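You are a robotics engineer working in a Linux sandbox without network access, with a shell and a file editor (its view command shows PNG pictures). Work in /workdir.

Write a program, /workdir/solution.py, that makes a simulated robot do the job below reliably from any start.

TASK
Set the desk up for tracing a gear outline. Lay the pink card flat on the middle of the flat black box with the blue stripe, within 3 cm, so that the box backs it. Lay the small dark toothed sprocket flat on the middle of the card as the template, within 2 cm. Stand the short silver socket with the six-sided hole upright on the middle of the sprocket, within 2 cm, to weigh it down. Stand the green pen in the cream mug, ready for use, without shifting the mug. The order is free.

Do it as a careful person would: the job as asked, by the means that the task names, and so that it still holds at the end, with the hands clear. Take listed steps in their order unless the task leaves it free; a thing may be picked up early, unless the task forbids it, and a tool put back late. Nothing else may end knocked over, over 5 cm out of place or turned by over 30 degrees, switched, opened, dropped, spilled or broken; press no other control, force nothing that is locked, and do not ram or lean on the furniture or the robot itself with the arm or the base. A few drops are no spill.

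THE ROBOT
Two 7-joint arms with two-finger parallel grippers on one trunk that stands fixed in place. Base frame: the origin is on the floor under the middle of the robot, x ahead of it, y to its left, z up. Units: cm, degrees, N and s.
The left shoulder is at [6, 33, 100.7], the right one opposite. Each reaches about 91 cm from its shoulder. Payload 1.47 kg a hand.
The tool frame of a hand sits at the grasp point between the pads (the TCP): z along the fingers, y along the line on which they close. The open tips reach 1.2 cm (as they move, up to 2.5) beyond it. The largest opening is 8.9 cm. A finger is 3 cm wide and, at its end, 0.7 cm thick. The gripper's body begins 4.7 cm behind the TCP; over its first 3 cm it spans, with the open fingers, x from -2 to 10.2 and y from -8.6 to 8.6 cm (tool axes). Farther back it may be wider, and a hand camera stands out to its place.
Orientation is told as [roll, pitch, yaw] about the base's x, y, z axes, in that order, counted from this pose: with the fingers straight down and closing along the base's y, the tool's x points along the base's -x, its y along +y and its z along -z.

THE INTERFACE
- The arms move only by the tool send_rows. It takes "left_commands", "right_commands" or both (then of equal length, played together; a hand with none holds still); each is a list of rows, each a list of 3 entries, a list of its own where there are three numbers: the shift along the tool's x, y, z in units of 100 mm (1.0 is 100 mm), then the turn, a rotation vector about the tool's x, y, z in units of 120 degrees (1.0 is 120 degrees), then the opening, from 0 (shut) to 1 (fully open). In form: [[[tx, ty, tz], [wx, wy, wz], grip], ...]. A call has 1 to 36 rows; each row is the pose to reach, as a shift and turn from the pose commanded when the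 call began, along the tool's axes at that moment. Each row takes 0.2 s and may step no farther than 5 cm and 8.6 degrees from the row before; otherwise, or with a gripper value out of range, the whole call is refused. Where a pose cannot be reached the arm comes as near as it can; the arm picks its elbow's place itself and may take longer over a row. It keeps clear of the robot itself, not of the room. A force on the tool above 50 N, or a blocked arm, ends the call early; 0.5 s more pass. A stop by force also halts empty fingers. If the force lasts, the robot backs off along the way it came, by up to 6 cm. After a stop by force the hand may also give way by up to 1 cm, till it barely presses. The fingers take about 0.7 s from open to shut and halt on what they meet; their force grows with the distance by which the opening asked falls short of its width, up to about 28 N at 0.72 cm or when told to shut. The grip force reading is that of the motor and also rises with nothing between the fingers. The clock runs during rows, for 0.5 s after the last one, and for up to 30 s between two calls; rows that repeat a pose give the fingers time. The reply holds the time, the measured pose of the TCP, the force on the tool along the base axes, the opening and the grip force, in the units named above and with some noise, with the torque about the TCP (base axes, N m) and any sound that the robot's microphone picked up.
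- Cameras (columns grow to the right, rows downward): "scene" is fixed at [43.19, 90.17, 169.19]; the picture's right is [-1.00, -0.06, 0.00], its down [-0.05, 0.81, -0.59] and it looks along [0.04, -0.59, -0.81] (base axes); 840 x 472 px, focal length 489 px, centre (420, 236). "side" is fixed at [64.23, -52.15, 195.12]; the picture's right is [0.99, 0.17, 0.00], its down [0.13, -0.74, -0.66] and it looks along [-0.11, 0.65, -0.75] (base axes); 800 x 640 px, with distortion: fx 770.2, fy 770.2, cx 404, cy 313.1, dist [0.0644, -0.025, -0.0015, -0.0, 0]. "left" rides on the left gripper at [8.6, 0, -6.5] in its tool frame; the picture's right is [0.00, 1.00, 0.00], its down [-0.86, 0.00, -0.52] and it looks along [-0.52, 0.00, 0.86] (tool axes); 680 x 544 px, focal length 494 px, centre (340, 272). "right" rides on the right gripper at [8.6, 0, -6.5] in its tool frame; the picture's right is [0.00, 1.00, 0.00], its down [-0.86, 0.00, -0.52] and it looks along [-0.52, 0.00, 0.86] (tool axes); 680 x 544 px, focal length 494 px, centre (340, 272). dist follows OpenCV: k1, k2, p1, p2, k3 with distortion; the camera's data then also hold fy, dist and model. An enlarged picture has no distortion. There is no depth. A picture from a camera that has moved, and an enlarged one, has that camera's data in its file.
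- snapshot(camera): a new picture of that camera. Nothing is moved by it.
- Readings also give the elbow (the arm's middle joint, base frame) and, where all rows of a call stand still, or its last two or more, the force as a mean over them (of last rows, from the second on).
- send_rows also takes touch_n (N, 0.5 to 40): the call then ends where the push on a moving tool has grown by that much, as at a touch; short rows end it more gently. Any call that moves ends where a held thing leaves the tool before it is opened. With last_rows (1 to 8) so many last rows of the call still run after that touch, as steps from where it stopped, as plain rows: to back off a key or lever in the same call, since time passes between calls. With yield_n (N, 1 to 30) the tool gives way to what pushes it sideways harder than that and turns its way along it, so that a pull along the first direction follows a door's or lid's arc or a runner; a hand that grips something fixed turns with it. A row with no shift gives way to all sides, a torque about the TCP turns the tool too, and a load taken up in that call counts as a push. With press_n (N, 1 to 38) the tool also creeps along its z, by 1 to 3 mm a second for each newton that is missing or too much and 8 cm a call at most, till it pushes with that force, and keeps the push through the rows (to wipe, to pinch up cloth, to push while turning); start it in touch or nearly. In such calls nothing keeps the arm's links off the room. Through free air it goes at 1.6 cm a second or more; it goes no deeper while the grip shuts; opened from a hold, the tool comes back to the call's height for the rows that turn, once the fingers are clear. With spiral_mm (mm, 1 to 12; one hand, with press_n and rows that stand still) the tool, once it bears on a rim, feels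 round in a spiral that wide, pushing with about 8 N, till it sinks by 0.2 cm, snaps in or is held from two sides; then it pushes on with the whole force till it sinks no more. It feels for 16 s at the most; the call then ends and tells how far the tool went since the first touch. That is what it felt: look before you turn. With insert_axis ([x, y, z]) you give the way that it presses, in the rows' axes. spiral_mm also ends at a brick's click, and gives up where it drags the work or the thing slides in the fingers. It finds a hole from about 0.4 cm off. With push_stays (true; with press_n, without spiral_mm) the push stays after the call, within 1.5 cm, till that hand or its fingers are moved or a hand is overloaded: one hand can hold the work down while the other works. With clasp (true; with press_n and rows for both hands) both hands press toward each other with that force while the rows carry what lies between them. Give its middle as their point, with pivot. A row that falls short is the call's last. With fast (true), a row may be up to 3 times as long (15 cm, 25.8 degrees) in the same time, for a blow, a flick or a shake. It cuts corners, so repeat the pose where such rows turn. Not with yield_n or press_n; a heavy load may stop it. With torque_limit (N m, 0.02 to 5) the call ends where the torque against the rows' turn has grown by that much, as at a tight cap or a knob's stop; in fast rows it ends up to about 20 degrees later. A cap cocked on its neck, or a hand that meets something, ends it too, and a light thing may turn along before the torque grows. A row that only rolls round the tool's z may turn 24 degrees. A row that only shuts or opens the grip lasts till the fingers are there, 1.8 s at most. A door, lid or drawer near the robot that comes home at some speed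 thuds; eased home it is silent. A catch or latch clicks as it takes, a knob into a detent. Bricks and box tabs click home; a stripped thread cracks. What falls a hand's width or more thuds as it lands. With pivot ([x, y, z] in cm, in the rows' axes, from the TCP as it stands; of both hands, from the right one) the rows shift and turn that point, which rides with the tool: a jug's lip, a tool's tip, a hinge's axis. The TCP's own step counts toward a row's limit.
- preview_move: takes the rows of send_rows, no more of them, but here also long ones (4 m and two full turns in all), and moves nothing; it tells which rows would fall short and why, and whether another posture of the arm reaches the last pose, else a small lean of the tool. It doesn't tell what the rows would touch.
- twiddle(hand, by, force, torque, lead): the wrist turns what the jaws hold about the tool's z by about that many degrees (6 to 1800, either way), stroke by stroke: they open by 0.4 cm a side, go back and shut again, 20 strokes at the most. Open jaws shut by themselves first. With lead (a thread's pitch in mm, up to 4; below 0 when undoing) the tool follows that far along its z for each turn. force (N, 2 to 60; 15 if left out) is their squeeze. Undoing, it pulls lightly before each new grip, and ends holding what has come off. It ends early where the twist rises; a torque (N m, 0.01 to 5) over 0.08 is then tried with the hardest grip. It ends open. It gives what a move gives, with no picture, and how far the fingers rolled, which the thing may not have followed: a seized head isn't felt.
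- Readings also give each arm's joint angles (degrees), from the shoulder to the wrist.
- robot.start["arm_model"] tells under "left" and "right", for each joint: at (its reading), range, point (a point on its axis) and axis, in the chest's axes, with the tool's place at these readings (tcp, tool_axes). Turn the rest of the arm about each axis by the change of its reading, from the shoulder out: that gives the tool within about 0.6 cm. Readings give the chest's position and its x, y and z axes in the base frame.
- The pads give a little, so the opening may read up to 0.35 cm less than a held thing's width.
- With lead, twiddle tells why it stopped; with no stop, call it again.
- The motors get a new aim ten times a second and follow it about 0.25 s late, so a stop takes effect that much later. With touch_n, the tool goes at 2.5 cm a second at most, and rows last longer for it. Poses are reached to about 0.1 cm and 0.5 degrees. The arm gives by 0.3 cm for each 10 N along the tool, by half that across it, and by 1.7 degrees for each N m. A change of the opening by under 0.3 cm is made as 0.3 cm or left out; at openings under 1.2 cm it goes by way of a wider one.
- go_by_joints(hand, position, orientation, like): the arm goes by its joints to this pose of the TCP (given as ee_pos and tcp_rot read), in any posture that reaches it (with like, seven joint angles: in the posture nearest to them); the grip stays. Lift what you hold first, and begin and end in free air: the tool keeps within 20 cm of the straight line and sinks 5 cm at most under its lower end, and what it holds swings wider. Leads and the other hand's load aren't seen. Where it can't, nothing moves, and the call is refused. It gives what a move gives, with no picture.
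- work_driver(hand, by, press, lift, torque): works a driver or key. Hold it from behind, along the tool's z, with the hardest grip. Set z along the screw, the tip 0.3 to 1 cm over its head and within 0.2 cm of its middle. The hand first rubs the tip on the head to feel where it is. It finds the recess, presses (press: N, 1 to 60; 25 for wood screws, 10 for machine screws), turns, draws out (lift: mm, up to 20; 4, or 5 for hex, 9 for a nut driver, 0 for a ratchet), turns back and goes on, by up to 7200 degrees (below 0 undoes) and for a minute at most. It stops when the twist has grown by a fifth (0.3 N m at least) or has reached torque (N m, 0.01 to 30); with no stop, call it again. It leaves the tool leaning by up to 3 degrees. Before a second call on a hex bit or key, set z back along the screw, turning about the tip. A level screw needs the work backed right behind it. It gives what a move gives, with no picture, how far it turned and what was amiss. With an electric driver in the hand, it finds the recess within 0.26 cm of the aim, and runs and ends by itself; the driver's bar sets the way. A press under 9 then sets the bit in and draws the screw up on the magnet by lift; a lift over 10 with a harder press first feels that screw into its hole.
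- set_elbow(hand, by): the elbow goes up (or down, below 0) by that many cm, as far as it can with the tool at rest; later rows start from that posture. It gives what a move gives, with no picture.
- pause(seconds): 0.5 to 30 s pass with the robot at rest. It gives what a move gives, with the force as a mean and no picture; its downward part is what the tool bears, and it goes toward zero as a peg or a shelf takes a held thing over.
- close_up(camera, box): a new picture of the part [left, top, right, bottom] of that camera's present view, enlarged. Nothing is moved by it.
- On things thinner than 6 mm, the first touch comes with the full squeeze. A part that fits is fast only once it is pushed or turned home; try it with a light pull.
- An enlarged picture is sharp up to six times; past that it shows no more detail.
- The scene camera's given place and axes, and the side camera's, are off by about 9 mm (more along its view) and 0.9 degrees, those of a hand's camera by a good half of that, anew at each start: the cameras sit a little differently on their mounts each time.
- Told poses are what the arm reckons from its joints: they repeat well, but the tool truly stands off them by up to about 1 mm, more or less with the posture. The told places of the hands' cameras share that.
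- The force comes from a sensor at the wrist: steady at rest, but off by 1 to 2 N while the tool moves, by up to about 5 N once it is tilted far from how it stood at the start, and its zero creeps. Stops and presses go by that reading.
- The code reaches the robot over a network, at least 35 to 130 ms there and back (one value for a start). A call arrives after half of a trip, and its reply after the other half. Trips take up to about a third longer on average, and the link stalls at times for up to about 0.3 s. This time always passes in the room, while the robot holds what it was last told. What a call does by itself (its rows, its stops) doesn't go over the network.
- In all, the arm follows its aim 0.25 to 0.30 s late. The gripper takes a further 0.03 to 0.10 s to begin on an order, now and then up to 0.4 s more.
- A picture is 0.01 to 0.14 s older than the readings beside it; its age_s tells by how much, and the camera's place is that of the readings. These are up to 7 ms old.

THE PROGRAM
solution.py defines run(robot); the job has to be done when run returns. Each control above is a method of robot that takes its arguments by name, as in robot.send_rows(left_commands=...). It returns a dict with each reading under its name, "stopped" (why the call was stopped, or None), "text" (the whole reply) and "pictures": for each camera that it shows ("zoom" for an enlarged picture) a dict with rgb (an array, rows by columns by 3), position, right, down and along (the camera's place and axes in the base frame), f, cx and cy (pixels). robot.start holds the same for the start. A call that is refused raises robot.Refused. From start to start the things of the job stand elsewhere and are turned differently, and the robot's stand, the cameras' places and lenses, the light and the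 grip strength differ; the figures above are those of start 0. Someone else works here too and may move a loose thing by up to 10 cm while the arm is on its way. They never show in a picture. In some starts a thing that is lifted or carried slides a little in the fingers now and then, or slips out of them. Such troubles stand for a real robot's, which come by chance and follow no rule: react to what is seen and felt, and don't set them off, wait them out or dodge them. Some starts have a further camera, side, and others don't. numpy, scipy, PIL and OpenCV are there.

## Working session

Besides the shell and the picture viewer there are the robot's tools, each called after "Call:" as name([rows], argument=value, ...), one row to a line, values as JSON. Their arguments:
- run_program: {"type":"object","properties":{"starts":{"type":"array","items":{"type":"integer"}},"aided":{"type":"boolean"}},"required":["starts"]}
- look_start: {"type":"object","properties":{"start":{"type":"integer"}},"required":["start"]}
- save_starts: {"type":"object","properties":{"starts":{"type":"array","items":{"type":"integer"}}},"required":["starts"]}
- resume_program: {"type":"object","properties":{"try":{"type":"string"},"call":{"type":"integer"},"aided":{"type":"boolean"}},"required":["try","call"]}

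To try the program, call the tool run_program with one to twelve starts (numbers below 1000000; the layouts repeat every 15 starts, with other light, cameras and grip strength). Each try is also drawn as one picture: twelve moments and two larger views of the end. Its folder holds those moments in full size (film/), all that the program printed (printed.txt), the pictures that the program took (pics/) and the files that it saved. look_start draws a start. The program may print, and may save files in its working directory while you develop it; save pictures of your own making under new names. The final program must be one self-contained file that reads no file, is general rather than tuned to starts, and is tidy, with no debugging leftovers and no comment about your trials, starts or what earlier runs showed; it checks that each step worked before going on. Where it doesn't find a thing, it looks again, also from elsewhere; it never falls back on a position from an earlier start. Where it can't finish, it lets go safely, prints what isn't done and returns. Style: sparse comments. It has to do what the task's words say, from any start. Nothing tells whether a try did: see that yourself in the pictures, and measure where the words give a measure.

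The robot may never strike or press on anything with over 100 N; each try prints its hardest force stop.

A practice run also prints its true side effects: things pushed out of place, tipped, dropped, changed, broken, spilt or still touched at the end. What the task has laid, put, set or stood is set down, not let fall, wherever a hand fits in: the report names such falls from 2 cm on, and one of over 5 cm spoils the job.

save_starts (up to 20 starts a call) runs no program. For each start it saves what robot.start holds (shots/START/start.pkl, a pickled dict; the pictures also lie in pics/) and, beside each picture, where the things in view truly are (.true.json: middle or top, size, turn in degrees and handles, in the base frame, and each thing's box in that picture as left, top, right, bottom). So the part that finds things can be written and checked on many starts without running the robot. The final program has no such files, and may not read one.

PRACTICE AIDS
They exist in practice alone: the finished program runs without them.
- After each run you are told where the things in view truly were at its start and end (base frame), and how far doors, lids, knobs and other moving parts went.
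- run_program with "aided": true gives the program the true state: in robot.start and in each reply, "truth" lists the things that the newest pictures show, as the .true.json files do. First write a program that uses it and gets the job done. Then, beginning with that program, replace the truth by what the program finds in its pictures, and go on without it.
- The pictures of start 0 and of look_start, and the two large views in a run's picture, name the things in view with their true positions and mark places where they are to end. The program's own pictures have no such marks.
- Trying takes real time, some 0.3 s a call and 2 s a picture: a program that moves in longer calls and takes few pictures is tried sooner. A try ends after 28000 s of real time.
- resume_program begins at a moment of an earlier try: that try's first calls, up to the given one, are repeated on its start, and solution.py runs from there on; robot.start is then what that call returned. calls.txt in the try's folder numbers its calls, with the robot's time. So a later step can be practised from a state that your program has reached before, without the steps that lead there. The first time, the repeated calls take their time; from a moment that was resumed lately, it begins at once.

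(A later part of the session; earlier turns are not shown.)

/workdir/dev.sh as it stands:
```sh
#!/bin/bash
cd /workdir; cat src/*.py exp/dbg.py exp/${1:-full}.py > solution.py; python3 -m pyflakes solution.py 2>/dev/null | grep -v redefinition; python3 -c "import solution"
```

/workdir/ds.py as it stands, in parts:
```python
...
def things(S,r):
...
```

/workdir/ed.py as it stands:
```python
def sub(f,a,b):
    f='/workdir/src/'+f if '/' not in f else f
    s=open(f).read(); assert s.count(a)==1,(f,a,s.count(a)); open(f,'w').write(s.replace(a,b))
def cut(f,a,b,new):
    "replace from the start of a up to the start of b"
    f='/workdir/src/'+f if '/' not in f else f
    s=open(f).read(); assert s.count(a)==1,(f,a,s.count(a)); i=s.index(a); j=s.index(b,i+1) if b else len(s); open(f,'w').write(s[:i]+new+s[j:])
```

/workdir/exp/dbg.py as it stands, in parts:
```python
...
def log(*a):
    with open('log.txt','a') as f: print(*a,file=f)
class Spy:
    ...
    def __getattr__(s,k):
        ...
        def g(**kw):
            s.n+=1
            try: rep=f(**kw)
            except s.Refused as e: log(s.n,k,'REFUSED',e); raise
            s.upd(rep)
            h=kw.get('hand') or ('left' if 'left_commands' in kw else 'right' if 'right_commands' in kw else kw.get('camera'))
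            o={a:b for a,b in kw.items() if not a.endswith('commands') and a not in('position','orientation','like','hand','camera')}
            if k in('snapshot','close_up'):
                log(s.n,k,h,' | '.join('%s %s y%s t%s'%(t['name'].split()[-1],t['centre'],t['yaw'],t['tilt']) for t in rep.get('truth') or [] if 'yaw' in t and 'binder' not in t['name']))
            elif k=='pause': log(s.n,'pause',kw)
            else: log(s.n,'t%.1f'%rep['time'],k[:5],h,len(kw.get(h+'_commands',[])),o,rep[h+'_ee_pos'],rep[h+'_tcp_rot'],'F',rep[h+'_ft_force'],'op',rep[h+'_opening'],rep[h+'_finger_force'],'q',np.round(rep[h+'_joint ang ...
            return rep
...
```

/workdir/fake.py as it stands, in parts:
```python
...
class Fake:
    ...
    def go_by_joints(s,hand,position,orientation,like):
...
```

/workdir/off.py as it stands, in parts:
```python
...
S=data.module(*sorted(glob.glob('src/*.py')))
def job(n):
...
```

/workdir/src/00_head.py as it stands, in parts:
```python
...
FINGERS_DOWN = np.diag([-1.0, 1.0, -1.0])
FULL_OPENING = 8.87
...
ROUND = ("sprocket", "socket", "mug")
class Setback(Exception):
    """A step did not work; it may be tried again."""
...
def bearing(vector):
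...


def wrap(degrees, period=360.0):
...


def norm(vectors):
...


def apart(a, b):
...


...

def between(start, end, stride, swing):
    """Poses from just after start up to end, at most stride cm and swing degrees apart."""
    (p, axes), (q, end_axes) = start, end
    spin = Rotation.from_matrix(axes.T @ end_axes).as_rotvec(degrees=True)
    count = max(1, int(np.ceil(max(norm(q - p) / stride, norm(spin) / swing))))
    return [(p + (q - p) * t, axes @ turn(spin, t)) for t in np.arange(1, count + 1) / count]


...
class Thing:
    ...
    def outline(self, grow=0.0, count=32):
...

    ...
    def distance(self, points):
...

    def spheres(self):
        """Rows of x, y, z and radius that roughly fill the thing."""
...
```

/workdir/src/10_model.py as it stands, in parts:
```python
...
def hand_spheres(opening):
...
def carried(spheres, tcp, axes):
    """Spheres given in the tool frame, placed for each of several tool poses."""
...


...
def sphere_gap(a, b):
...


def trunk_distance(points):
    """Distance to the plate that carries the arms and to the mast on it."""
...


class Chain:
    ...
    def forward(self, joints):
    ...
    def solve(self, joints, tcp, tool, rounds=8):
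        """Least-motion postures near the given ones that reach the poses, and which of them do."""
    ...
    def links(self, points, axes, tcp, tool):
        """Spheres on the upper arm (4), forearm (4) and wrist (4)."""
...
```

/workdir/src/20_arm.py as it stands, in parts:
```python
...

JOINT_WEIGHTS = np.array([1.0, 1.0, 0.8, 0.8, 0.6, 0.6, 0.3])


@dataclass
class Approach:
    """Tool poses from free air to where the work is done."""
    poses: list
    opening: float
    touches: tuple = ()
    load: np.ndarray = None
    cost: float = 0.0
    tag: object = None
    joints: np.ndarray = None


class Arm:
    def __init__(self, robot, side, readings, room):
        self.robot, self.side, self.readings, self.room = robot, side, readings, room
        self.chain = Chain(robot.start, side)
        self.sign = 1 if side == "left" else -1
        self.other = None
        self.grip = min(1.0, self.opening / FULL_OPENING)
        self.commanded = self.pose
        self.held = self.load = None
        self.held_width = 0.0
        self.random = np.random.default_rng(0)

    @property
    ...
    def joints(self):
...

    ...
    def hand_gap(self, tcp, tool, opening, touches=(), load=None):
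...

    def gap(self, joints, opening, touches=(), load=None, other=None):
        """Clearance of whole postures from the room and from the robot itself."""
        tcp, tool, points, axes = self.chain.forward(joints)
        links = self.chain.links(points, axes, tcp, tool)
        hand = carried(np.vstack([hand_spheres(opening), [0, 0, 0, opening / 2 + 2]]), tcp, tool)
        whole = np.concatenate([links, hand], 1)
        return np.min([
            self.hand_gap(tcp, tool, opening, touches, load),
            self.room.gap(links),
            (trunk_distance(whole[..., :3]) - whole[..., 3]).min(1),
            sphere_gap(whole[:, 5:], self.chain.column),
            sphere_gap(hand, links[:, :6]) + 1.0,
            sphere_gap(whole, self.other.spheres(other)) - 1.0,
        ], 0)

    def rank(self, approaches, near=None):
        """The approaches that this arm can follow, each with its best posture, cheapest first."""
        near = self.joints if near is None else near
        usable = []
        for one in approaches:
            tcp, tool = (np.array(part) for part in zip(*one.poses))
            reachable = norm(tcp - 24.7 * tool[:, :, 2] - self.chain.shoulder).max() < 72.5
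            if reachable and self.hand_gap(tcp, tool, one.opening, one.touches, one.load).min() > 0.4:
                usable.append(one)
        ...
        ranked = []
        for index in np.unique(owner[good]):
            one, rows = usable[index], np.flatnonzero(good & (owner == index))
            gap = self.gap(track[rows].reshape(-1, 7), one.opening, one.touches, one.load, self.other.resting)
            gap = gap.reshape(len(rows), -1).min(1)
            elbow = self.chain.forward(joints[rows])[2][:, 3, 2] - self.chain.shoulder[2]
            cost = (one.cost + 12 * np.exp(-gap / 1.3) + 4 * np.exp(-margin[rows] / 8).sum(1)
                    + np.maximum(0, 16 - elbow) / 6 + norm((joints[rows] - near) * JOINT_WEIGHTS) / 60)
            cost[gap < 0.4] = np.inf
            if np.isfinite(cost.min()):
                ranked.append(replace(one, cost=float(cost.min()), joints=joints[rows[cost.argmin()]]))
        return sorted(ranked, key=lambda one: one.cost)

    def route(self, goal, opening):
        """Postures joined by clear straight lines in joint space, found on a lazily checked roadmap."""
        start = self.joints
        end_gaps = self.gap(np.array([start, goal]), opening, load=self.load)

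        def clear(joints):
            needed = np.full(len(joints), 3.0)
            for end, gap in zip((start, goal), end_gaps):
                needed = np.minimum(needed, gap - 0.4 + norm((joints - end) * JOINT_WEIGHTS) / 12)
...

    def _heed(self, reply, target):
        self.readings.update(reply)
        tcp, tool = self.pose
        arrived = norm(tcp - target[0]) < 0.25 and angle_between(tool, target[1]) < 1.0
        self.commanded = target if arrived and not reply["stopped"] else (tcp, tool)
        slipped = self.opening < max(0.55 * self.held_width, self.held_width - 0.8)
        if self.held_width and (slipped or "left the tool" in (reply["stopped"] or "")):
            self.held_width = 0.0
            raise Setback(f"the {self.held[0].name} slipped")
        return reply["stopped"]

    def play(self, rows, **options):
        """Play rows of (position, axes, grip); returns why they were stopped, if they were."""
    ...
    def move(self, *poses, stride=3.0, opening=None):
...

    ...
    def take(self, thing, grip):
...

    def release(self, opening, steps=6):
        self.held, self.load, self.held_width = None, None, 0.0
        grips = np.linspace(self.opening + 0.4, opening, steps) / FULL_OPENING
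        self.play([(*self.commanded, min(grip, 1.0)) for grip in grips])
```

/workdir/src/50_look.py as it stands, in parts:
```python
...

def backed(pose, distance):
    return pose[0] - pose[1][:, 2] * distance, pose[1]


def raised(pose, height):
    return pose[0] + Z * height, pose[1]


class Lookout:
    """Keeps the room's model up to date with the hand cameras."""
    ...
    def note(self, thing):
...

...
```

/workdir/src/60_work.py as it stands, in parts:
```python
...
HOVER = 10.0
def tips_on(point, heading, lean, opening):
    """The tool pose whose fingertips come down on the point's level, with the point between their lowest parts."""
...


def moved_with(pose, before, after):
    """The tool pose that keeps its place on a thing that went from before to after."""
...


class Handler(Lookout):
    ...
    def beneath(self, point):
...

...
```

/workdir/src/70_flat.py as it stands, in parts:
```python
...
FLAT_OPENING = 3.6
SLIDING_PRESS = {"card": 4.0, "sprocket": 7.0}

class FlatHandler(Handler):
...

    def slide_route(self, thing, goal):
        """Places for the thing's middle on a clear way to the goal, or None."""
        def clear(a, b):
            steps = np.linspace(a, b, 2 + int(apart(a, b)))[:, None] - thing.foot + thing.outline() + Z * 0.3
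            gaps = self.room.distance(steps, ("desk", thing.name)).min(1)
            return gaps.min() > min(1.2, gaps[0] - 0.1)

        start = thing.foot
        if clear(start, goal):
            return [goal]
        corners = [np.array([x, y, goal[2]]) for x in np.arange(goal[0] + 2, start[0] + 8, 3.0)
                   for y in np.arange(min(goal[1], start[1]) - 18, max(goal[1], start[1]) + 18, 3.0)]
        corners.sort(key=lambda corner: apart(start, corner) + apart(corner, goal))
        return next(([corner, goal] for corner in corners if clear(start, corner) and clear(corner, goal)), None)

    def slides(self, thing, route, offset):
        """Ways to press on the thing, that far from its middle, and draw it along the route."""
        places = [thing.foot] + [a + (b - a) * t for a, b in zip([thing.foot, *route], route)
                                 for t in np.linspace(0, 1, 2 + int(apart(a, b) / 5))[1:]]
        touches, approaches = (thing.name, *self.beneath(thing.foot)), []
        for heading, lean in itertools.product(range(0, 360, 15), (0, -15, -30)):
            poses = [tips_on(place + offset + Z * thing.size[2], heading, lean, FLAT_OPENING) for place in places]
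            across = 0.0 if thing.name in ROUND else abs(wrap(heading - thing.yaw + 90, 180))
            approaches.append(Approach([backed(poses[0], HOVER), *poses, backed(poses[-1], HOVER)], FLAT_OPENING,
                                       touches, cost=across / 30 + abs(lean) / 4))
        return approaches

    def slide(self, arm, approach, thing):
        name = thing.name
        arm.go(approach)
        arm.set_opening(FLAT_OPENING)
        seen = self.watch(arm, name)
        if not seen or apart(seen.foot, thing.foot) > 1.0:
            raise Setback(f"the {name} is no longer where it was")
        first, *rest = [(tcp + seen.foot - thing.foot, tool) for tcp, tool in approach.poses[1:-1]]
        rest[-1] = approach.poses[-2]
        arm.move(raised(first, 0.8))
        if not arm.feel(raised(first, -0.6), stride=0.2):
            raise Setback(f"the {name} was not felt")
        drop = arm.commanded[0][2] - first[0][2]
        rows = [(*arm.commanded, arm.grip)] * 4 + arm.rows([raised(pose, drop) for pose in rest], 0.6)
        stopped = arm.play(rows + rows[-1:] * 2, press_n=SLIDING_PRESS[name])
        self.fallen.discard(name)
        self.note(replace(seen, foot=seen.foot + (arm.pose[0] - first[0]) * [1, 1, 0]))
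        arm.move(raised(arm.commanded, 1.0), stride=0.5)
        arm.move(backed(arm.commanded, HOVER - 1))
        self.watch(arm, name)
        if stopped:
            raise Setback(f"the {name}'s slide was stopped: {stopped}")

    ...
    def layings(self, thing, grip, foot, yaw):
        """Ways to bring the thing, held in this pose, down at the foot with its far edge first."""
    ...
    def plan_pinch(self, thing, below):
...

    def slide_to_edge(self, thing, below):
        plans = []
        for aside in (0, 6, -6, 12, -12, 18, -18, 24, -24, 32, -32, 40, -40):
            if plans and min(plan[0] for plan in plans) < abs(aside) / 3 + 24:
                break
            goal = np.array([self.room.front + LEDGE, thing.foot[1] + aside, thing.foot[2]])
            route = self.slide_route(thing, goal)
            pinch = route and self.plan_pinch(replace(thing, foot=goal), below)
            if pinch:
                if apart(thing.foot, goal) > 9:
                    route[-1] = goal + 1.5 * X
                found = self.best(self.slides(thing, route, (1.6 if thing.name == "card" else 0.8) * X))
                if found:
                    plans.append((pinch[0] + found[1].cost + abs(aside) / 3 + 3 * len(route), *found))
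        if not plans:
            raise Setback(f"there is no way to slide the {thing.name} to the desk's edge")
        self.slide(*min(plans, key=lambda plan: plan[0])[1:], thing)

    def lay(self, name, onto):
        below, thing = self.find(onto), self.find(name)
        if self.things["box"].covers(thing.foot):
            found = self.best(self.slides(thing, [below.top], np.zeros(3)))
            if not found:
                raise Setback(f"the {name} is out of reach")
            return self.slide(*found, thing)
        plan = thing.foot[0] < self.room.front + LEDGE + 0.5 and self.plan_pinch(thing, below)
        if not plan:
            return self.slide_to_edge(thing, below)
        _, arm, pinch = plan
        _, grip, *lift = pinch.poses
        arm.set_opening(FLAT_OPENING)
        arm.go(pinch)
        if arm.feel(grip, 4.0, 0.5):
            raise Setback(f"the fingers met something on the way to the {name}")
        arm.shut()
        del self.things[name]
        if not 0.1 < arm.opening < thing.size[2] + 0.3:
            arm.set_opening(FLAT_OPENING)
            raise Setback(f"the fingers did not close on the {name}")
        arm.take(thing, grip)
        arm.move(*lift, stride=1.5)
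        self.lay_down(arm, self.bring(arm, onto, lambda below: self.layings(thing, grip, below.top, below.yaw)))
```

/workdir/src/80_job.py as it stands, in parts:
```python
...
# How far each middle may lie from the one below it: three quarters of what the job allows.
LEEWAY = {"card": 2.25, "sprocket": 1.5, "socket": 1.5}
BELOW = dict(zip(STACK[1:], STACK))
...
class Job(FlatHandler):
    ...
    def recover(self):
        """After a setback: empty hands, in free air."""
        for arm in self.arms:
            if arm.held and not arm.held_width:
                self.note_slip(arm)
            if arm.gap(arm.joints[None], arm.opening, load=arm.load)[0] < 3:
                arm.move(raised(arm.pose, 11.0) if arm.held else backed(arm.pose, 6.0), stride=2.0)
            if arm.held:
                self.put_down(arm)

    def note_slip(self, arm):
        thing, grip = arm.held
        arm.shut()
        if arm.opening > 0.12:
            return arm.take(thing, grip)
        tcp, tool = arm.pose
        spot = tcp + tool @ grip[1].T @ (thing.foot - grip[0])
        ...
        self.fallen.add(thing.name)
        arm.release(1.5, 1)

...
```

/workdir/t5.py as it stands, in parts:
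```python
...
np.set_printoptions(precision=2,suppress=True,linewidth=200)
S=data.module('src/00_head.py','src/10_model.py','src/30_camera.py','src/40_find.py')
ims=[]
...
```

```bash
cd /workdir && python3 - <<'EOF'
from ed import *
cut('20_arm.py','    def route(self, goal, opening):','    def _heed(','''    def route(self, goal):
        """Postures joined by clear straight lines in joint space, found on a lazily checked roadmap."""
        ends = np.array([self.joints, goal])
        end_gaps = self.gap(ends, self.opening, load=self.load)
        end_tcps, end_tools = self.chain.forward(ends)[:2]

        def clear(joints):
            from_ends = norm((joints[:, None] - ends) * JOINT_WEIGHTS)
            needed = np.minimum(3.0, (end_gaps - 0.4 + from_ends / 12).min(1))
            fine = self.gap(joints, self.opening, load=self.load) >= needed
            if self.load is not None:
                fine &= self.chain.forward(joints)[0][:, 0] > min(self.room.front + 4, end_tcps[:, 0].min() - 0.5)
            return fine

        def passable(a, b):
            line = np.linspace(a, b, 2 + int(norm((b - a) * JOINT_WEIGHTS) / 1.5))
            return clear(line[::-6]).all() and clear(line).all()

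        if passable(*ends):
            return [goal]
        which, heights = np.repeat([0, 1], 5), np.tile([3.0, 6.0, 10.0, 15.0, 21.0], 2)
        lifted = self.chain.solve(ends[which], end_tcps[which] + np.outer(heights, Z), end_tools[which], 20)[0]
        for spread in (0.0, 12.0, 25.0, 45.0):
            count = 240 if spread else 0
            a, b = (lifted[first + self.random.integers(5, size=count)] for first in (0, 5))
            nodes = a + (b - a) * self.random.random((count, 1))
            nodes += self.random.normal(0, spread, nodes.shape) * self.random.random((count, 1))
            nodes = np.clip(np.vstack([lifted, nodes]), self.chain.low, self.chain.high)
            path = shortest_path(np.vstack([ends, nodes[clear(nodes)][:120]]), passable)
            if path:
                return path
        raise Setback(f"no clear way for the {self.side} arm")

    def travel(self, goal):
        if np.abs(goal - self.joints).max() > 0.5:
            for waypoint in self.route(goal):
                self._hop(waypoint)

    def park(self):
        if not self.parked:
            self.travel(self.resting)

    def go(self, approach):
        self.other.park()
        self.shunned.append(approach.joints)
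        self.travel(approach.joints)
        self.shunned.pop()

    def _hop(self, goal):
        """Go by the joints, in steps that are the shorter the less room there is to stray."""
        start = self.joints
        line = np.linspace(start, goal, 9)
        way, tools = self.chain.forward(line)[:2]
        gap = self.gap(line, self.opening, load=self.load).min()
        size = np.abs((goal - start) * JOINT_WEIGHTS).max()
        sag = min(way[0, 2], way[-1, 2]) - way[:, 2].min()
        bulge = norm(way - np.linspace(way[0], way[-1], 9)).max()
        if size < np.clip(10 * gap, 14, 60) and sag < 2.5 and bulge < np.clip(gap - 1.5, 0.7, 9):
            facing = Rotation.from_matrix(tools[-1] @ FINGERS_DOWN).as_euler("xyz", degrees=True)
            try:
                reply = self.robot.go_by_joints(hand=self.side, position=way[-1].tolist(),
                                                orientation=facing.tolist(), like=goal.tolist())
            except self.robot.Refused as refusal:
                if size < 8:
                    raise Setback(f"the {self.side} arm refused a move: {refusal}")
            else:
                stopped = self._heed(reply, (way[-1], tools[-1]))
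                if stopped:
                    raise Setback(f"the {self.side} arm was stopped: {stopped}")
                return
        self._hop((start + goal) / 2)
        self._hop(goal)

    def withdraw(self):
        """Leave a tight place by a straight move, upwards or backwards, whichever has more room."""
        pose = self.pose
        if self.gap(self.joints[None], self.opening, load=self.load)[0] > 3:
            return

        def room_towards(end):
            tcp, tool = (np.array(part) for part in zip(*between(pose, end, 1.0, 5.0)))
            return np.minimum(self.hand_gap(tcp, tool, self.opening, load=self.load), 2.0).mean()

        stopped = self.play(self.rows([max(backed(pose, 7.0), raised(pose, 7.0), key=room_towards)], 1.5))
        if stopped:
            raise Setback(f"the {self.side} arm was stopped: {stopped}")

''')
sub('20_arm.py','''class Arm:
''','''def shortest_path(nodes, passable):
    """The nodes that lead from the first to the second over passable edges, or None."""
    lengths = norm((nodes[:, None] - nodes) * JOINT_WEIGHTS) + 15
    queue, parent = [(0.0, 0.0, 0, 0)], {}
    for _ in range(900):
        while queue and queue[0][2] in parent:
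            heapq.heappop(queue)
        if not queue:
            break
        _, so_far, node, before = heapq.heappop(queue)
        if node and not passable(nodes[before], nodes[node]):
            continue
        parent[node] = before
        if node == 1:
            path = [1]
            while parent[path[0]]:
                path.insert(0, parent[path[0]])
            return list(nodes[path])
        for following in set(range(len(nodes))) - set(parent):
            total = so_far + lengths[node, following]
            heapq.heappush(queue, (total + 1.5 * lengths[following, 1] * (following != 1), total, following, node))
    return None


class Arm:
''')
sub('20_arm.py','''        self.held_width = 0.0
        self.random''','''        self.held_width = 0.0
        self.shunned = []
        self.random''')
sub('20_arm.py','''            cost[gap < 0.4] = np.inf
''','''            cost += np.abs(np.diff(track[rows], axis=1) * JOINT_WEIGHTS).max(2).sum(1) / 60
            for failed in self.shunned:
                cost += 8 * (norm((joints[rows] - failed) * JOINT_WEIGHTS) < 30)
            cost[gap < 0.4] = np.inf
''')
sub('20_arm.py','''    tag: object = None
''','')
sub('20_arm.py','''        grips = np.linspace(self.opening + 0.4, opening, steps) / FULL_OPENING''','''        grips = np.linspace(self.opening + 0.4, opening, steps) / FULL_OPENING''')
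sub('50_look.py','''def backed(pose, distance):
    return pose[0] - pose[1][:, 2] * distance, pose[1]


def raised(pose, height):
    return pose[0] + Z * height, pose[1]


''','')
sub('00_head.py','''def between(start''','''def backed(pose, distance):
    return pose[0] - pose[1][:, 2] * distance, pose[1]


def raised(pose, height):
    return pose[0] + Z * height, pose[1]


def between(start''')
sub('80_job.py','''            if arm.gap(arm.joints[None], arm.opening, load=arm.load)[0] < 3:
                arm.move(raised(arm.pose, 11.0) if arm.held else backed(arm.pose, 6.0), stride=2.0)
''','''            arm.withdraw()
''')
sub('80_job.py','arm.release(1.5, 1)','arm.release(1.5, 2)')

cut('70_flat.py','    def slide_route(','    def slide(self','''    def slide_route(self, thing, goal):
        """Places for the thing's middle on a clear way to the goal, or None."""
        def clear(a, b, margin):
            steps = np.linspace(a, b, 2 + int(apart(a, b)))[:, None] - start + thing.outline() + Z * 0.3
            gaps = self.room.distance(steps, ("desk", thing.name)).min(1)
            return gaps.min() > min(margin, gaps[0 if a is start else -1] - 0.1)

        start = thing.foot
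        if clear(start, goal, 1.2):
            return [goal]
        corners = [np.array([x, y, goal[2]]) for x in np.arange(goal[0] + 2, start[0] + 8, 3.0)
                   for y in np.arange(min(goal[1], start[1]) - 18, max(goal[1], start[1]) + 18, 3.0)]
        corners.sort(key=lambda corner: apart(start, corner) + apart(corner, goal))
        return next(([corner, goal] for corner in corners
                     if apart(start, corner) > 3 and clear(start, corner, 1.2) and clear(corner, goal, 2.2)), None)

    def slides(self, thing, goal, offset):
        """Ways to press on the thing, that far from its middle, and draw it one stage towards the goal."""
        touches, approaches = (thing.name, *self.beneath(thing.foot)), []
        for heading, lean in itertools.product(range(0, 360, 15), (0, -15, -30)):
            share = min(1.0, (13.0 if lean else 24.0) / max(apart(thing.foot, goal), 0.1))
            places = thing.top + offset + np.outer(np.linspace(0, share, 6), goal - thing.foot) * [1, 1, 0]
            poses = [tips_on(place, heading, lean, FLAT_OPENING) for place in places]
            across = 0.0 if thing.name in ROUND else abs(wrap(heading - thing.yaw + 90, 180))
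            approaches.append(Approach([backed(poses[0], HOVER), *poses, backed(poses[-1], HOVER)], FLAT_OPENING,
                                       touches, cost=across / 30 + abs(lean) / 4))
        return approaches

''')
sub('70_flat.py','''        first, *rest = [(tcp + seen.foot - thing.foot, tool) for tcp, tool in approach.poses[1:-1]]
        rest[-1] = approach.poses[-2]
''','''        first, last = moved_with(approach.poses[1], thing, replace(seen, yaw=thing.yaw)), approach.poses[-2]
''')
sub('70_flat.py','''        drop = arm.commanded[0][2] - first[0][2]
        rows = [(*arm.commanded, arm.grip)] * 4 + arm.rows([raised(pose, drop) for pose in rest], 0.6)
        stopped = arm.play(rows + rows[-1:] * 2, press_n=SLIDING_PRESS[name])
''','''        rows = [(*arm.commanded, arm.grip)] * 4 + arm.rows([raised(last, arm.commanded[0][2] - last[0][2])], 0.8)
        stopped = arm.play(rows + rows[-1:] * 2, press_n=SLIDING_PRESS)
''')
sub('70_flat.py','SLIDING_PRESS = {"card": 4.0, "sprocket": 7.0}','SLIDING_PRESS = 7.0')
sub('70_flat.py','''        arm.move(raised(arm.commanded, 1.0), stride=0.5)
        arm.move(backed(arm.commanded, HOVER - 1))
''','''        lifted = raised(arm.commanded, 1.0)
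        arm.play(arm.rows([lifted], 0.5))
        arm.move(backed(lifted, HOVER - 1))
''')
sub('70_flat.py','''self.slides(thing, route, (1.6 if thing.name == "card" else 0.8) * X))''','''self.slides(thing, route[0], (1.6 if thing.name == "card" else 0.8) * X))''')
sub('70_flat.py','self.slides(thing, [below.top], np.zeros(3))','self.slides(thing, below.top, np.zeros(3))')
s=open('exp/dbg.py').read()
s=s.replace("'STOP '+rep['stopped'] if rep['stopped'] else '')","'STOP '+rep['stopped'] if rep['stopped'] else '',('like %s %s'%(np.round(kw['like']).astype(int).tolist(),np.round(kw['position'],1))) if 'like' in kw and (rep['stopped'] or abs(np.array(kw['like'])-rep[h+'_joint angles']).max()>4) else '')")
s=s.replace("log(s.n,k,'REFUSED',e)","log(s.n,k,'REFUSED',e,np.round(kw.get('like',0)))")
open('exp/dbg.py','w').write(s)
EOF
cat > t9.py <<'EOF'
from off import *
import sys
def pipeline(J,R,n,name,onto):
    thing,below=J.things[name],J.things[onto]
    def go(arm,ap,what):
        t=time.time(); k=len(R.log)
        try: arm.go(ap); r='%d hops'%(len(R.log)-k)
        except S.Setback as e: r='FAIL '+str(e)
        out.append('%s %s c%.0f %s %.0fs'%(what,arm.side[0],ap.cost,r,time.time()-t)); return 'FAIL' not in r
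    def follow(arm,poses):
        q=arm.joints[None]
        for p,Rm in poses: q,_=arm.chain.solve(q,p[None],Rm[None],20)
        R.set(arm.side,q[0]); arm.readings.update(R.st)
    def slide(arm,ap,th):
        if go(arm,ap,'slide%d'%np.degrees(np.arccos(min(1,-ap.poses[1][1][2,2])))):
            follow(arm,ap.poses); J.note(S.replace(th,foot=th.foot+(ap.poses[-2][0]-ap.poses[1][0])*[1,1,0])); out.append(str(J.things[name].foot[:2]))
    J.slide=slide; out=[]; t0=time.time()
    for _ in range(9):
        thing=J.things[name]
        plan=thing.foot[0]<J.room.front+1.6 and J.plan_pinch(thing,below)
        if not plan:
            try: J.slide_to_edge(thing,below)
            except S.Setback as e: out.append('FAIL '+str(e)); break
            continue
        _,arm,p=plan; R.st[arm.side+'_opening']=3.6; arm.readings.update(R.st)
        if not go(arm,p,'pinch'): continue
        follow(arm,p.poses); del J.things[name]; R.st[arm.side+'_opening']=.4; arm.readings.update(R.st); arm.take(thing,p.poses[1]); arm.held_width=0
        go(arm,arm.rank(J.layings(thing,p.poses[1],below.top,below.yaw))[0],'lay'); arm.held=arm.load=None
        break
    J.note(S.replace(thing,foot=below.top,yaw=below.yaw))
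    print(n,name,' | '.join(out),'total %.0fs'%(time.time()-t0),flush=True)
for n in map(int,sys.argv[1:]):
    J,R=job(n); del J.things['pen']; J.room.pen_in_mug=True
    pipeline(J,R,n,'card','box'); pipeline(J,R,n,'sprocket','card')
EOF
export OMP_NUM_THREADS=1; (python3 t9.py 0 1 2 3 4 5 6 7 > /tmp/a.txt 2>&1 & python3 t9.py 8 9 10 11 12 13 14 > /tmp/b.txt 2>&1; wait); cat /tmp/a.txt /tmp/b.txt
```

```text
0 card slide0 l c4 1 hops 0s | [36.  35.2] | pinch l c16 4 hops 0s | lay l c8 6 hops 0s total 19s
0 sprocket slide0 l c4 1 hops 0s | [42.8  3.9] | slide0 l c2 1 hops 0s | [36.   3.9] | pinch l c11 5 hops 0s | lay l c6 2 hops 0s total 7s
1 card slide0 r c3 2 hops 0s | [26.2  0.2] | pinch r c13 6 hops 3s | lay r c6 3 hops 0s total 21s
1 sprocket slide0 l c5 6 hops 0s | [ 27.7 -27.3] | slide0 l c1 0 hops 0s | [ 26.2 -27.3] | pinch l c13 7 hops 1s | lay l c6 4 hops 0s total 15s
2 card slide0 r c3 2 hops 0s | [31.   2.9] | pinch r c12 5 hops 0s | lay r c7 4 hops 0s total 7s
2 sprocket slide0 r c3 1 hops 0s | [ 42.7 -22.8] | slide0 r c4 1 hops 0s | [ 32.5 -22.8] | slide0 r c5 0 hops 0s | [ 31.  -22.8] | pinch l c12 7 hops 2s | lay l c7 5 hops 0s total 30s
3 card slide0 l c4 4 hops 0s | [ 27.7 -17.7] | slide0 l c2 0 hops 0s | [ 26.2 -17.7] | pinch l c11 7 hops 3s | lay l c8 5 hops 1s total 19s
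3 sprocket slide0 r c4 5 hops 0s | [ 37.9 -29.2] | slide0 r c5 1 hops 0s | [ 27.7 -17.2] | slide0 r c5 1 hops 0s | [ 26.2 -17.2] | pinch l c12 FAIL no clear way for the left arm 9s | pinch r c15 4 hops 0s | lay r c6 4 hops 0s total 42s
4 card slide0 l c4 2 hops 0s | [43.9 29.5] | slide0 l c3 1 hops 0s | [32.7 17.5] | slide0 l c4 1 hops 0s | [31.2 17.5] | pinch r c11 FAIL no clear way for the right arm 10s | pinch r c12 5 hops 0s | lay r c7 4 hops 0s total 39s
4 sprocket slide0 r c3 1 hops 0s | [ 32.7 -15.8] | slide0 r c3 1 hops 0s | [ 31.2 -15.8] | pinch l c11 7 hops 0s | lay l c6 3 hops 1s total 11s
5 card slide0 l c4 2 hops 0s | [37.5 21.4] | slide0 l c3 1 hops 0s | [36.  21.4] | pinch r c12 7 hops 1s | lay r c7 5 hops 0s total 17s
5 sprocket slide0 r c3 1 hops 0s | [ 37.5 -34. ] | slide0 r c3 1 hops 0s | [ 36. -34.] | pinch l c15 7 hops 0s | lay l c5 3 hops 0s total 24s
6 card slide0 r c3 2 hops 0s | [26.2  8.1] | pinch r c12 5 hops 0s | lay r c7 5 hops 0s total 16s
6 sprocket slide0 r c5 1 hops 0s | [ 27.7 -49.9] | slide0 r c4 1 hops 0s | [ 26.2 -49.9] | pinch r c14 3 hops 0s | lay r c6 4 hops 9s total 38s
7 card slide0 l c4 2 hops 0s | [ 32.5 -12.8] | slide0 l c2 1 hops 0s | [ 31.  -12.8] | pinch l c10 5 hops 1s | lay l c8 3 hops 0s total 19s
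7 sprocket slide0 r c6 4 hops 0s | [ 32.5 -30. ] | slide0 r c5 0 hops 0s | [ 31. -30.] | pinch l c14 9 hops 0s | lay l c6 5 hops 0s total 31s
8 card slide0 l c4 1 hops 0s | [36.  28.2] | pinch l c16 5 hops 0s | lay l c6 6 hops 0s total 19s
8 sprocket slide0 l c3 1 hops 0s | [ 37.5 -13.9] | slide0 l c1 0 hops 0s | [ 36.  -13.9] | pinch l c10 4 hops 1s | lay l c6 2 hops 0s total 11s
9 card slide0 l c6 1 hops 0s | [31.  26.3] | pinch r c13 7 hops 0s | lay r c7 6 hops 1s total 35s
9 sprocket slide29 r c15 1 hops 0s | [ 69.7 -18.6] | slide0 r c5 3 hops 0s | [ 45.7 -18.6] | slide0 r c3 0 hops 0s | [ 32.5 -18.6] | slide0 r c4 0 hops 0s | [ 31.  -18.6] | pinch l c11 FAIL no clear way for the left arm 11s | pinch l c12 6 hops 5s | lay l c7 8 hops 1s total 71s
10 card slide0 r c5 4 hops 0s | [31.  27.7] | pinch r c13 4 hops 1s | lay r c7 4 hops 0s total 12s
10 sprocket slide29 r c10 1 hops 0s | [ 67.  -14.9] | slide0 r c3 2 hops 0s | [ 43.  -14.9] | slide0 r c3 1 hops 0s | [ 32.5 -14.9] | slide0 r c3 1 hops 0s | [ 31.  -14.9] | pinch l c11 6 hops 1s | lay l c6 2 hops 0s total 30s
11 card slide0 l c3 2 hops 0s | [31.2 -8.5] | pinch l c11 5 hops 0s | lay l c7 6 hops 0s total 8s
11 sprocket slide0 r c5 4 hops 0s | [ 34.7 -40.2] | slide0 r c4 1 hops 0s | [ 31.2 -46.2] | pinch r c14 3 hops 0s | lay r c6 4 hops 1s total 33s
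12 card slide0 l c4 1 hops 0s | [32.5 17.7] | slide0 l c4 0 hops 0s | [31.  17.7] | pinch r c11 FAIL no clear way for the right arm 10s | pinch r c12 6 hops 0s | lay r c9 2 hops 0s total 30s
12 sprocket slide15 r c7 2 hops 0s | [ 53.6 -27.4] | slide0 r c6 1 hops 0s | [ 32.8 -15.5] | slide0 r c4 0 hops 0s | [ 31.  -15.5] | pinch l c11 14 hops 0s | lay l c6 3 hops 0s total 33s
13 card slide0 l c5 2 hops 0s | [37.  23.1] | slide0 l c4 1 hops 0s | [31.2 17.1] | pinch r c11 7 hops 7s | lay r c7 4 hops 1s total 28s
13 sprocket slide29 r c11 1 hops 0s | [ 66.9 -14.4] | slide0 r c3 1 hops 0s | [ 42.9 -14.4] | slide0 r c3 1 hops 0s | [ 32.7 -14.4] | slide0 r c3 1 hops 0s | [ 31.2 -14.4] | pinch l c11 7 hops 0s | lay l c6 3 hops 0s total 27s
14 card slide0 r c3 2 hops 0s | [26.2  7. ] | pinch r c13 FAIL no clear way for the right arm 8s | pinch r c14 FAIL no clear way for the right arm 9s | pinch l c15 6 hops 0s | lay l c5 3 hops 0s total 28s
14 sprocket slide0 r c4 4 hops 0s | [ 27.7 -55.5] | slide0 r c3 1 hops 0s | [ 26.2 -55.5] | pinch r c12 4 hops 0s | lay r c6 5 hops 6s total 34s
```

```bash
cd /workdir && cat > t10.py <<'EOF'
from off import *
def parts(J,a,q,op=3.6):
    q=np.atleast_2d(np.array(q,float)); tcp,tool,points,axes=a.chain.forward(q); links=a.chain.links(points,axes,tcp,tool)
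    hand=S.carried(np.vstack([S.hand_spheres(op),[0,0,0,op/2+2]]),tcp,tool); whole=np.concatenate([links,hand],1)
    d=S.trunk_distance(whole[...,:3])-whole[...,3]; o=a.other.spheres(); D=S.norm(whole[0,:,None,:3]-o[None,:,:3])-whole[0,:,None,3]-o[None,:,3]
    return 'tcp %s hand %.1f links %.1f trunk %.1f(%d %s) col %.1f self %.1f other %.1f%s'%(tcp[0],a.hand_gap(tcp,tool,op)[0],J.room.gap(links)[0],d.min(),d.argmin(),whole[0,d.argmin()],S.sphere_gap(whole[:,5:],a.chain.column)[0],S.sphere_gap(hand,links[:,:6])[0]+1,D.min()-1,np.unravel_index(D.argmin(),D.shape))
for n,y in((4,17.5),(14,7.),(3,-17.2)):
    J,R=job(n); del J.things['pen']; th=S.replace(J.things['card'],foot=np.array([J.room.front+1.1,y,J.room.level])); J.note(th)
    _,a,p=J.plan_pinch(th,J.things['box']); q=p.joints[None]; print(n,a.side,p.cost,S.bearing(p.poses[0][1][:,2]))
    for h in(0,3,6,10,15,21,28):
        q,g=a.chain.solve(q,(p.poses[0][0]+[0,0,h])[None],p.poses[0][1][None],20); print(h,q[0].astype(int),g,parts(J,a,q))
EOF
python3 t10.py | sed 's/np.int64//g'
```

```text
4 right 11.403813058487088 0.0
0 [  96   49    6  103  -82   99 -116] [ True] tcp [20.7 17.5 82.1] hand 5.1 links 27.2 trunk 1.1(4 [  1.1   0.7 116.4   7. ]) col 23.7 self 21.4 other 2.8((23), (3))
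3 [  96   45    7  105  -82   99 -118] [ True] tcp [20.7 17.5 85.1] hand 4.7 links 27.6 trunk 1.3(4 [  1.2  -0.6 118.7   7. ]) col 23.3 self 21.4 other 2.8((23), (2))
6 [  95   40    7  107  -82  100 -120] [ True] tcp [20.7 17.5 88.1] hand 6.1 links 28.3 trunk 1.6(4 [  1.4  -2.  120.9   7. ]) col 23.0 self 21.4 other 2.7((23), (1))
10 [  95   35    7  109  -82  100 -124] [ True] tcp [20.7 17.5 92.1] hand 9.2 links 28.7 trunk 1.4(6 [ -1.1   4.3 111.4   5.5]) col 22.7 self 21.3 other 1.8((23), (1))
15 [  95   28    7  110  -82  100 -129] [ True] tcp [20.7 17.5 97.1] hand 13.4 links 29.1 trunk 0.9(6 [ -1.    2.7 115.1   5.5]) col 22.4 self 21.3 other -0.2((23), (0))
21 [  95   21    8  111  -83  101 -136] [ True] tcp [ 20.7  17.5 103.1] hand 18.2 links 29.4 trunk 0.1(7 [ -2.2   5.7 114.5   6.5]) col 22.4 self 20.2 other -0.5((23), (0))
28 [  95   15    8  109  -84  102 -144] [ True] tcp [ 20.7  17.5 110.1] hand 24.1 links 29.6 trunk -0.6(7 [ -2.1   4.1 119.6   6.5]) col 22.7 self 19.1 other -1.1((28), (5))
14 right 13.384540614873256 -19.999999999999996
0 [ 94  53  14  96 -64 115  68] [ True] tcp [16.   9.9 82.1] hand 4.4 links 23.9 trunk 0.9(4 [  0.8   1.5 115.2   7. ]) col 24.7 self 18.6 other 3.4((24), (3))
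3 [ 94  49  14  98 -64 116  66] [ True] tcp [16.   9.9 85.1] hand 4.0 links 24.3 trunk 0.9(4 [  0.9   0.4 117.5   7. ]) col 24.4 self 18.4 other 3.4((24), (2))
6 [ 94  45  15 100 -64 117  64] [ True] tcp [16.   9.9 88.1] hand 5.5 links 24.7 trunk 0.7(5 [ -1.4   3.3 113.3   5.5]) col 24.1 self 18.2 other 3.3((24), (1))
10 [ 93  39  16 102 -64 118  60] [ True] tcp [16.   9.9 92.1] hand 8.8 links 25.1 trunk 0.2(6 [ -3.5   5.8 110.9   5.5]) col 23.8 self 17.9 other 2.4((24), (1))
15 [ 93  33  16 103 -65 121  55] [ True] tcp [16.   9.9 97.1] hand 13.1 links 25.6 trunk -0.7(6 [ -3.5   4.3 114.7   5.5]) col 23.7 self 17.5 other 0.4((24), (0))
21 [ 93  27  17 103 -67 123  49] [ True] tcp [ 16.    9.9 103. ] hand 17.6 links 26.1 trunk -1.6(6 [ -3.6   2.5 118.9   5.5]) col 23.7 self 17.1 other -0.3((9), (5))
28 [ 93  21  17 101 -70 126  40] [ True] tcp [ 16.    9.9 110. ] hand 23.7 links 26.4 trunk -2.4(7 [ -6.1   5.9 119.6   6.5]) col 24.0 self 16.6 other -1.6((9), (6))
3 left 12.271607250528216 0.0
0 [  75   60   40  100  -97  124 -115] [ True] tcp [ 15.7 -17.2  82.1] hand 5.1 links 21.2 trunk 1.3(19 [ 10.6 -17.2  76.3   1. ]) col 24.1 self 16.6 other 2.6((22), (3))
3 [  74   56   42  102  -96  124 -117] [ True] tcp [ 15.7 -17.2  85.1] hand 4.7 links 21.7 trunk 2.4(7 [ -3.9 -10.2  98.4   6.5]) col 23.7 self 16.6 other 2.6((22), (2))
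6 [  73   52   43  104  -96  124 -119] [ True] tcp [ 15.7 -17.2  88.1] hand 6.1 links 22.1 trunk 2.0(7 [ -3.9  -9.7 101.1   6.5]) col 23.5 self 16.6 other 2.5((22), (1))
10 [  71   47   45  106  -95  124 -123] [ True] tcp [ 15.7 -17.2  92.1] hand 9.2 links 22.7 trunk 1.3(7 [ -3.9  -9.  104.6   6.5]) col 23.2 self 16.2 other 1.6((22), (1))
15 [  69   40   48  107  -93  124 -128] [ True] tcp [ 15.7 -17.2  97.1] hand 13.4 links 23.4 trunk 0.5(7 [ -3.9  -7.9 108.9   6.5]) col 22.9 self 15.5 other -0.4((22), (0))
21 [  67   33   51  108  -93  123 -135] [ True] tcp [ 15.7 -17.2 103.1] hand 18.2 links 24.1 trunk -0.7(7 [ -4.   -6.5 113.8   6.5]) col 22.9 self 14.7 other -0.6((22), (0))
28 [  64   26   53  106  -92  122 -143] [ True] tcp [ 15.7 -17.2 110.1] hand 24.1 links 24.8 trunk -1.9(7 [ -4.2  -4.9 119.1   6.5]) col 23.2 self 13.9 other -1.6((23), (4))
```

```bash
cd /workdir && python3 - <<'EOF'
from ed import *
cut('20_arm.py','    def gap(self, joints','    def rank(','''    def gap(self, joints, opening, touches=(), load=None, other=None, allowance=0.0):
        """Clearance of whole postures from the room and, with an allowance added, from the robot itself."""
        tcp, tool, points, axes = self.chain.forward(joints)
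        links = self.chain.links(points, axes, tcp, tool)
        hand = carried(np.vstack([hand_spheres(opening), [0, 0, 0, opening / 2 + 2]]), tcp, tool)
        whole = np.concatenate([links, hand], 1)
        own = np.min([(trunk_distance(whole[..., :3]) - whole[..., 3]).min(1),
                      sphere_gap(whole[:, 5:], self.chain.column),
                      sphere_gap(hand, links[:, :6]) + 1.0,
                      sphere_gap(whole, self.other.spheres(other)) - 1.0], 0)
        return np.min([self.hand_gap(tcp, tool, opening, touches, load), self.room.gap(links), own + allowance], 0)

    def travel_gap(self, joints):
        return self.gap(joints, self.opening, load=self.load, allowance=2.0)

''')
sub('20_arm.py','end_gaps = self.gap(ends, self.opening, load=self.load)','end_gaps = self.travel_gap(ends)')
sub('20_arm.py','fine = self.gap(joints, self.opening, load=self.load) >= needed','fine = self.travel_gap(joints) >= needed')
sub('20_arm.py','gap = self.gap(line, self.opening, load=self.load).min()','gap = self.travel_gap(line).min()')
sub('20_arm.py','if self.gap(self.joints[None], self.opening, load=self.load)[0] > 3:','if self.travel_gap(self.joints[None])[0] > 3:')
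cut('20_arm.py','        which, heights =','            nodes = a + (b - a)','''        which = np.repeat([0, 1], len(WAYS_OUT))
        lifted = self.chain.solve(ends[which], end_tcps[which] + np.tile(WAYS_OUT, (2, 1)), end_tools[which], 20)[0]
        for spread in (0.0, 12.0, 25.0, 45.0):
            count = 240 if spread else 0
            a, b = (self.random.choice(half, count) for half in np.split(lifted, 2))
''')
sub('20_arm.py','''0.6, 0.6, 0.3])
''','''0.6, 0.6, 0.3])
WAYS_OUT = np.array([[0, 0, 4], [0, 0, 9], [0, 0, 18], [6, 0, 11], [14, 0, 14], [22, 0, 20]], float)
''')
EOF
export OMP_NUM_THREADS=1; (python3 t9.py 0 1 2 3 4 5 6 7 > /tmp/a.txt 2>&1 & python3 t9.py 8 9 10 11 12 13 14 > /tmp/b.txt 2>&1; wait); cat /tmp/a.txt /tmp/b.txt | sed -E 's/slide[0-9]+ . c[0-9]+ [0-4] hops 0s \| \[[^]]*\] \|/s/g'
```

```text
0 card s pinch l c16 4 hops 1s | lay l c8 5 hops 0s total 18s
0 sprocket s s pinch l c11 5 hops 0s | lay l c6 2 hops 0s total 8s
1 card s pinch r c13 5 hops 0s | lay r c6 3 hops 0s total 18s
1 sprocket slide0 l c5 6 hops 0s | [ 27.7 -27.3] | s pinch l c13 5 hops 0s | lay l c6 6 hops 0s total 18s
2 card s pinch r c12 5 hops 0s | lay r c7 3 hops 0s total 10s
2 sprocket s s s pinch l c12 7 hops 0s | lay l c7 5 hops 1s total 33s
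3 card s s pinch l c11 5 hops 2s | lay l c8 7 hops 1s total 21s
3 sprocket slide0 r c4 5 hops 0s | [ 37.9 -29.2] | s s pinch l c12 8 hops 0s | lay l c7 2 hops 0s total 38s
4 card s s s pinch r c11 7 hops 0s | lay r c8 4 hops 0s total 27s
4 sprocket s s pinch l c11 7 hops 0s | lay l c6 2 hops 0s total 11s
5 card s s pinch r c12 8 hops 0s | lay r c7 6 hops 0s total 15s
5 sprocket s s pinch l c15 7 hops 0s | lay l c5 3 hops 0s total 23s
6 card s pinch r c12 4 hops 0s | lay r c7 7 hops 0s total 15s
6 sprocket s s pinch r c14 3 hops 0s | lay r c6 6 hops 5s total 38s
7 card s s pinch l c10 4 hops 0s | lay l c8 3 hops 0s total 18s
7 sprocket s s pinch l c14 7 hops 0s | lay l c6 6 hops 0s total 32s
8 card s pinch l c16 4 hops 0s | lay l c6 6 hops 0s total 18s
8 sprocket s s pinch l c10 5 hops 0s | lay l c6 2 hops 0s total 10s
9 card s pinch r c13 6 hops 0s | lay r c7 7 hops 0s total 37s
9 sprocket s s s s pinch l c11 6 hops 9s | lay l c7 6 hops 0s total 68s
10 card s pinch r c13 5 hops 0s | lay r c7 6 hops 0s total 13s
10 sprocket s s s s pinch l c11 5 hops 0s | lay l c6 2 hops 0s total 31s
11 card s pinch l c11 5 hops 0s | lay l c7 6 hops 0s total 8s
11 sprocket s s pinch r c14 3 hops 0s | lay r c6 5 hops 1s total 33s
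12 card s s pinch r c11 8 hops 0s | lay r c8 5 hops 0s total 18s
12 sprocket s s s pinch l c13 12 hops 0s | lay l c6 3 hops 1s total 21s
13 card s s pinch r c11 7 hops 0s | lay r c7 5 hops 0s total 25s
13 sprocket s s s s pinch l c11 8 hops 0s | lay l c6 3 hops 0s total 28s
14 card s pinch r c13 4 hops 2s | lay r c6 4 hops 0s total 9s
14 sprocket s s pinch r c14 3 hops 0s | lay r c6 6 hops 8s total 40s
```

```bash
cd /workdir && ./dev.sh
```

```text
(no output)
```

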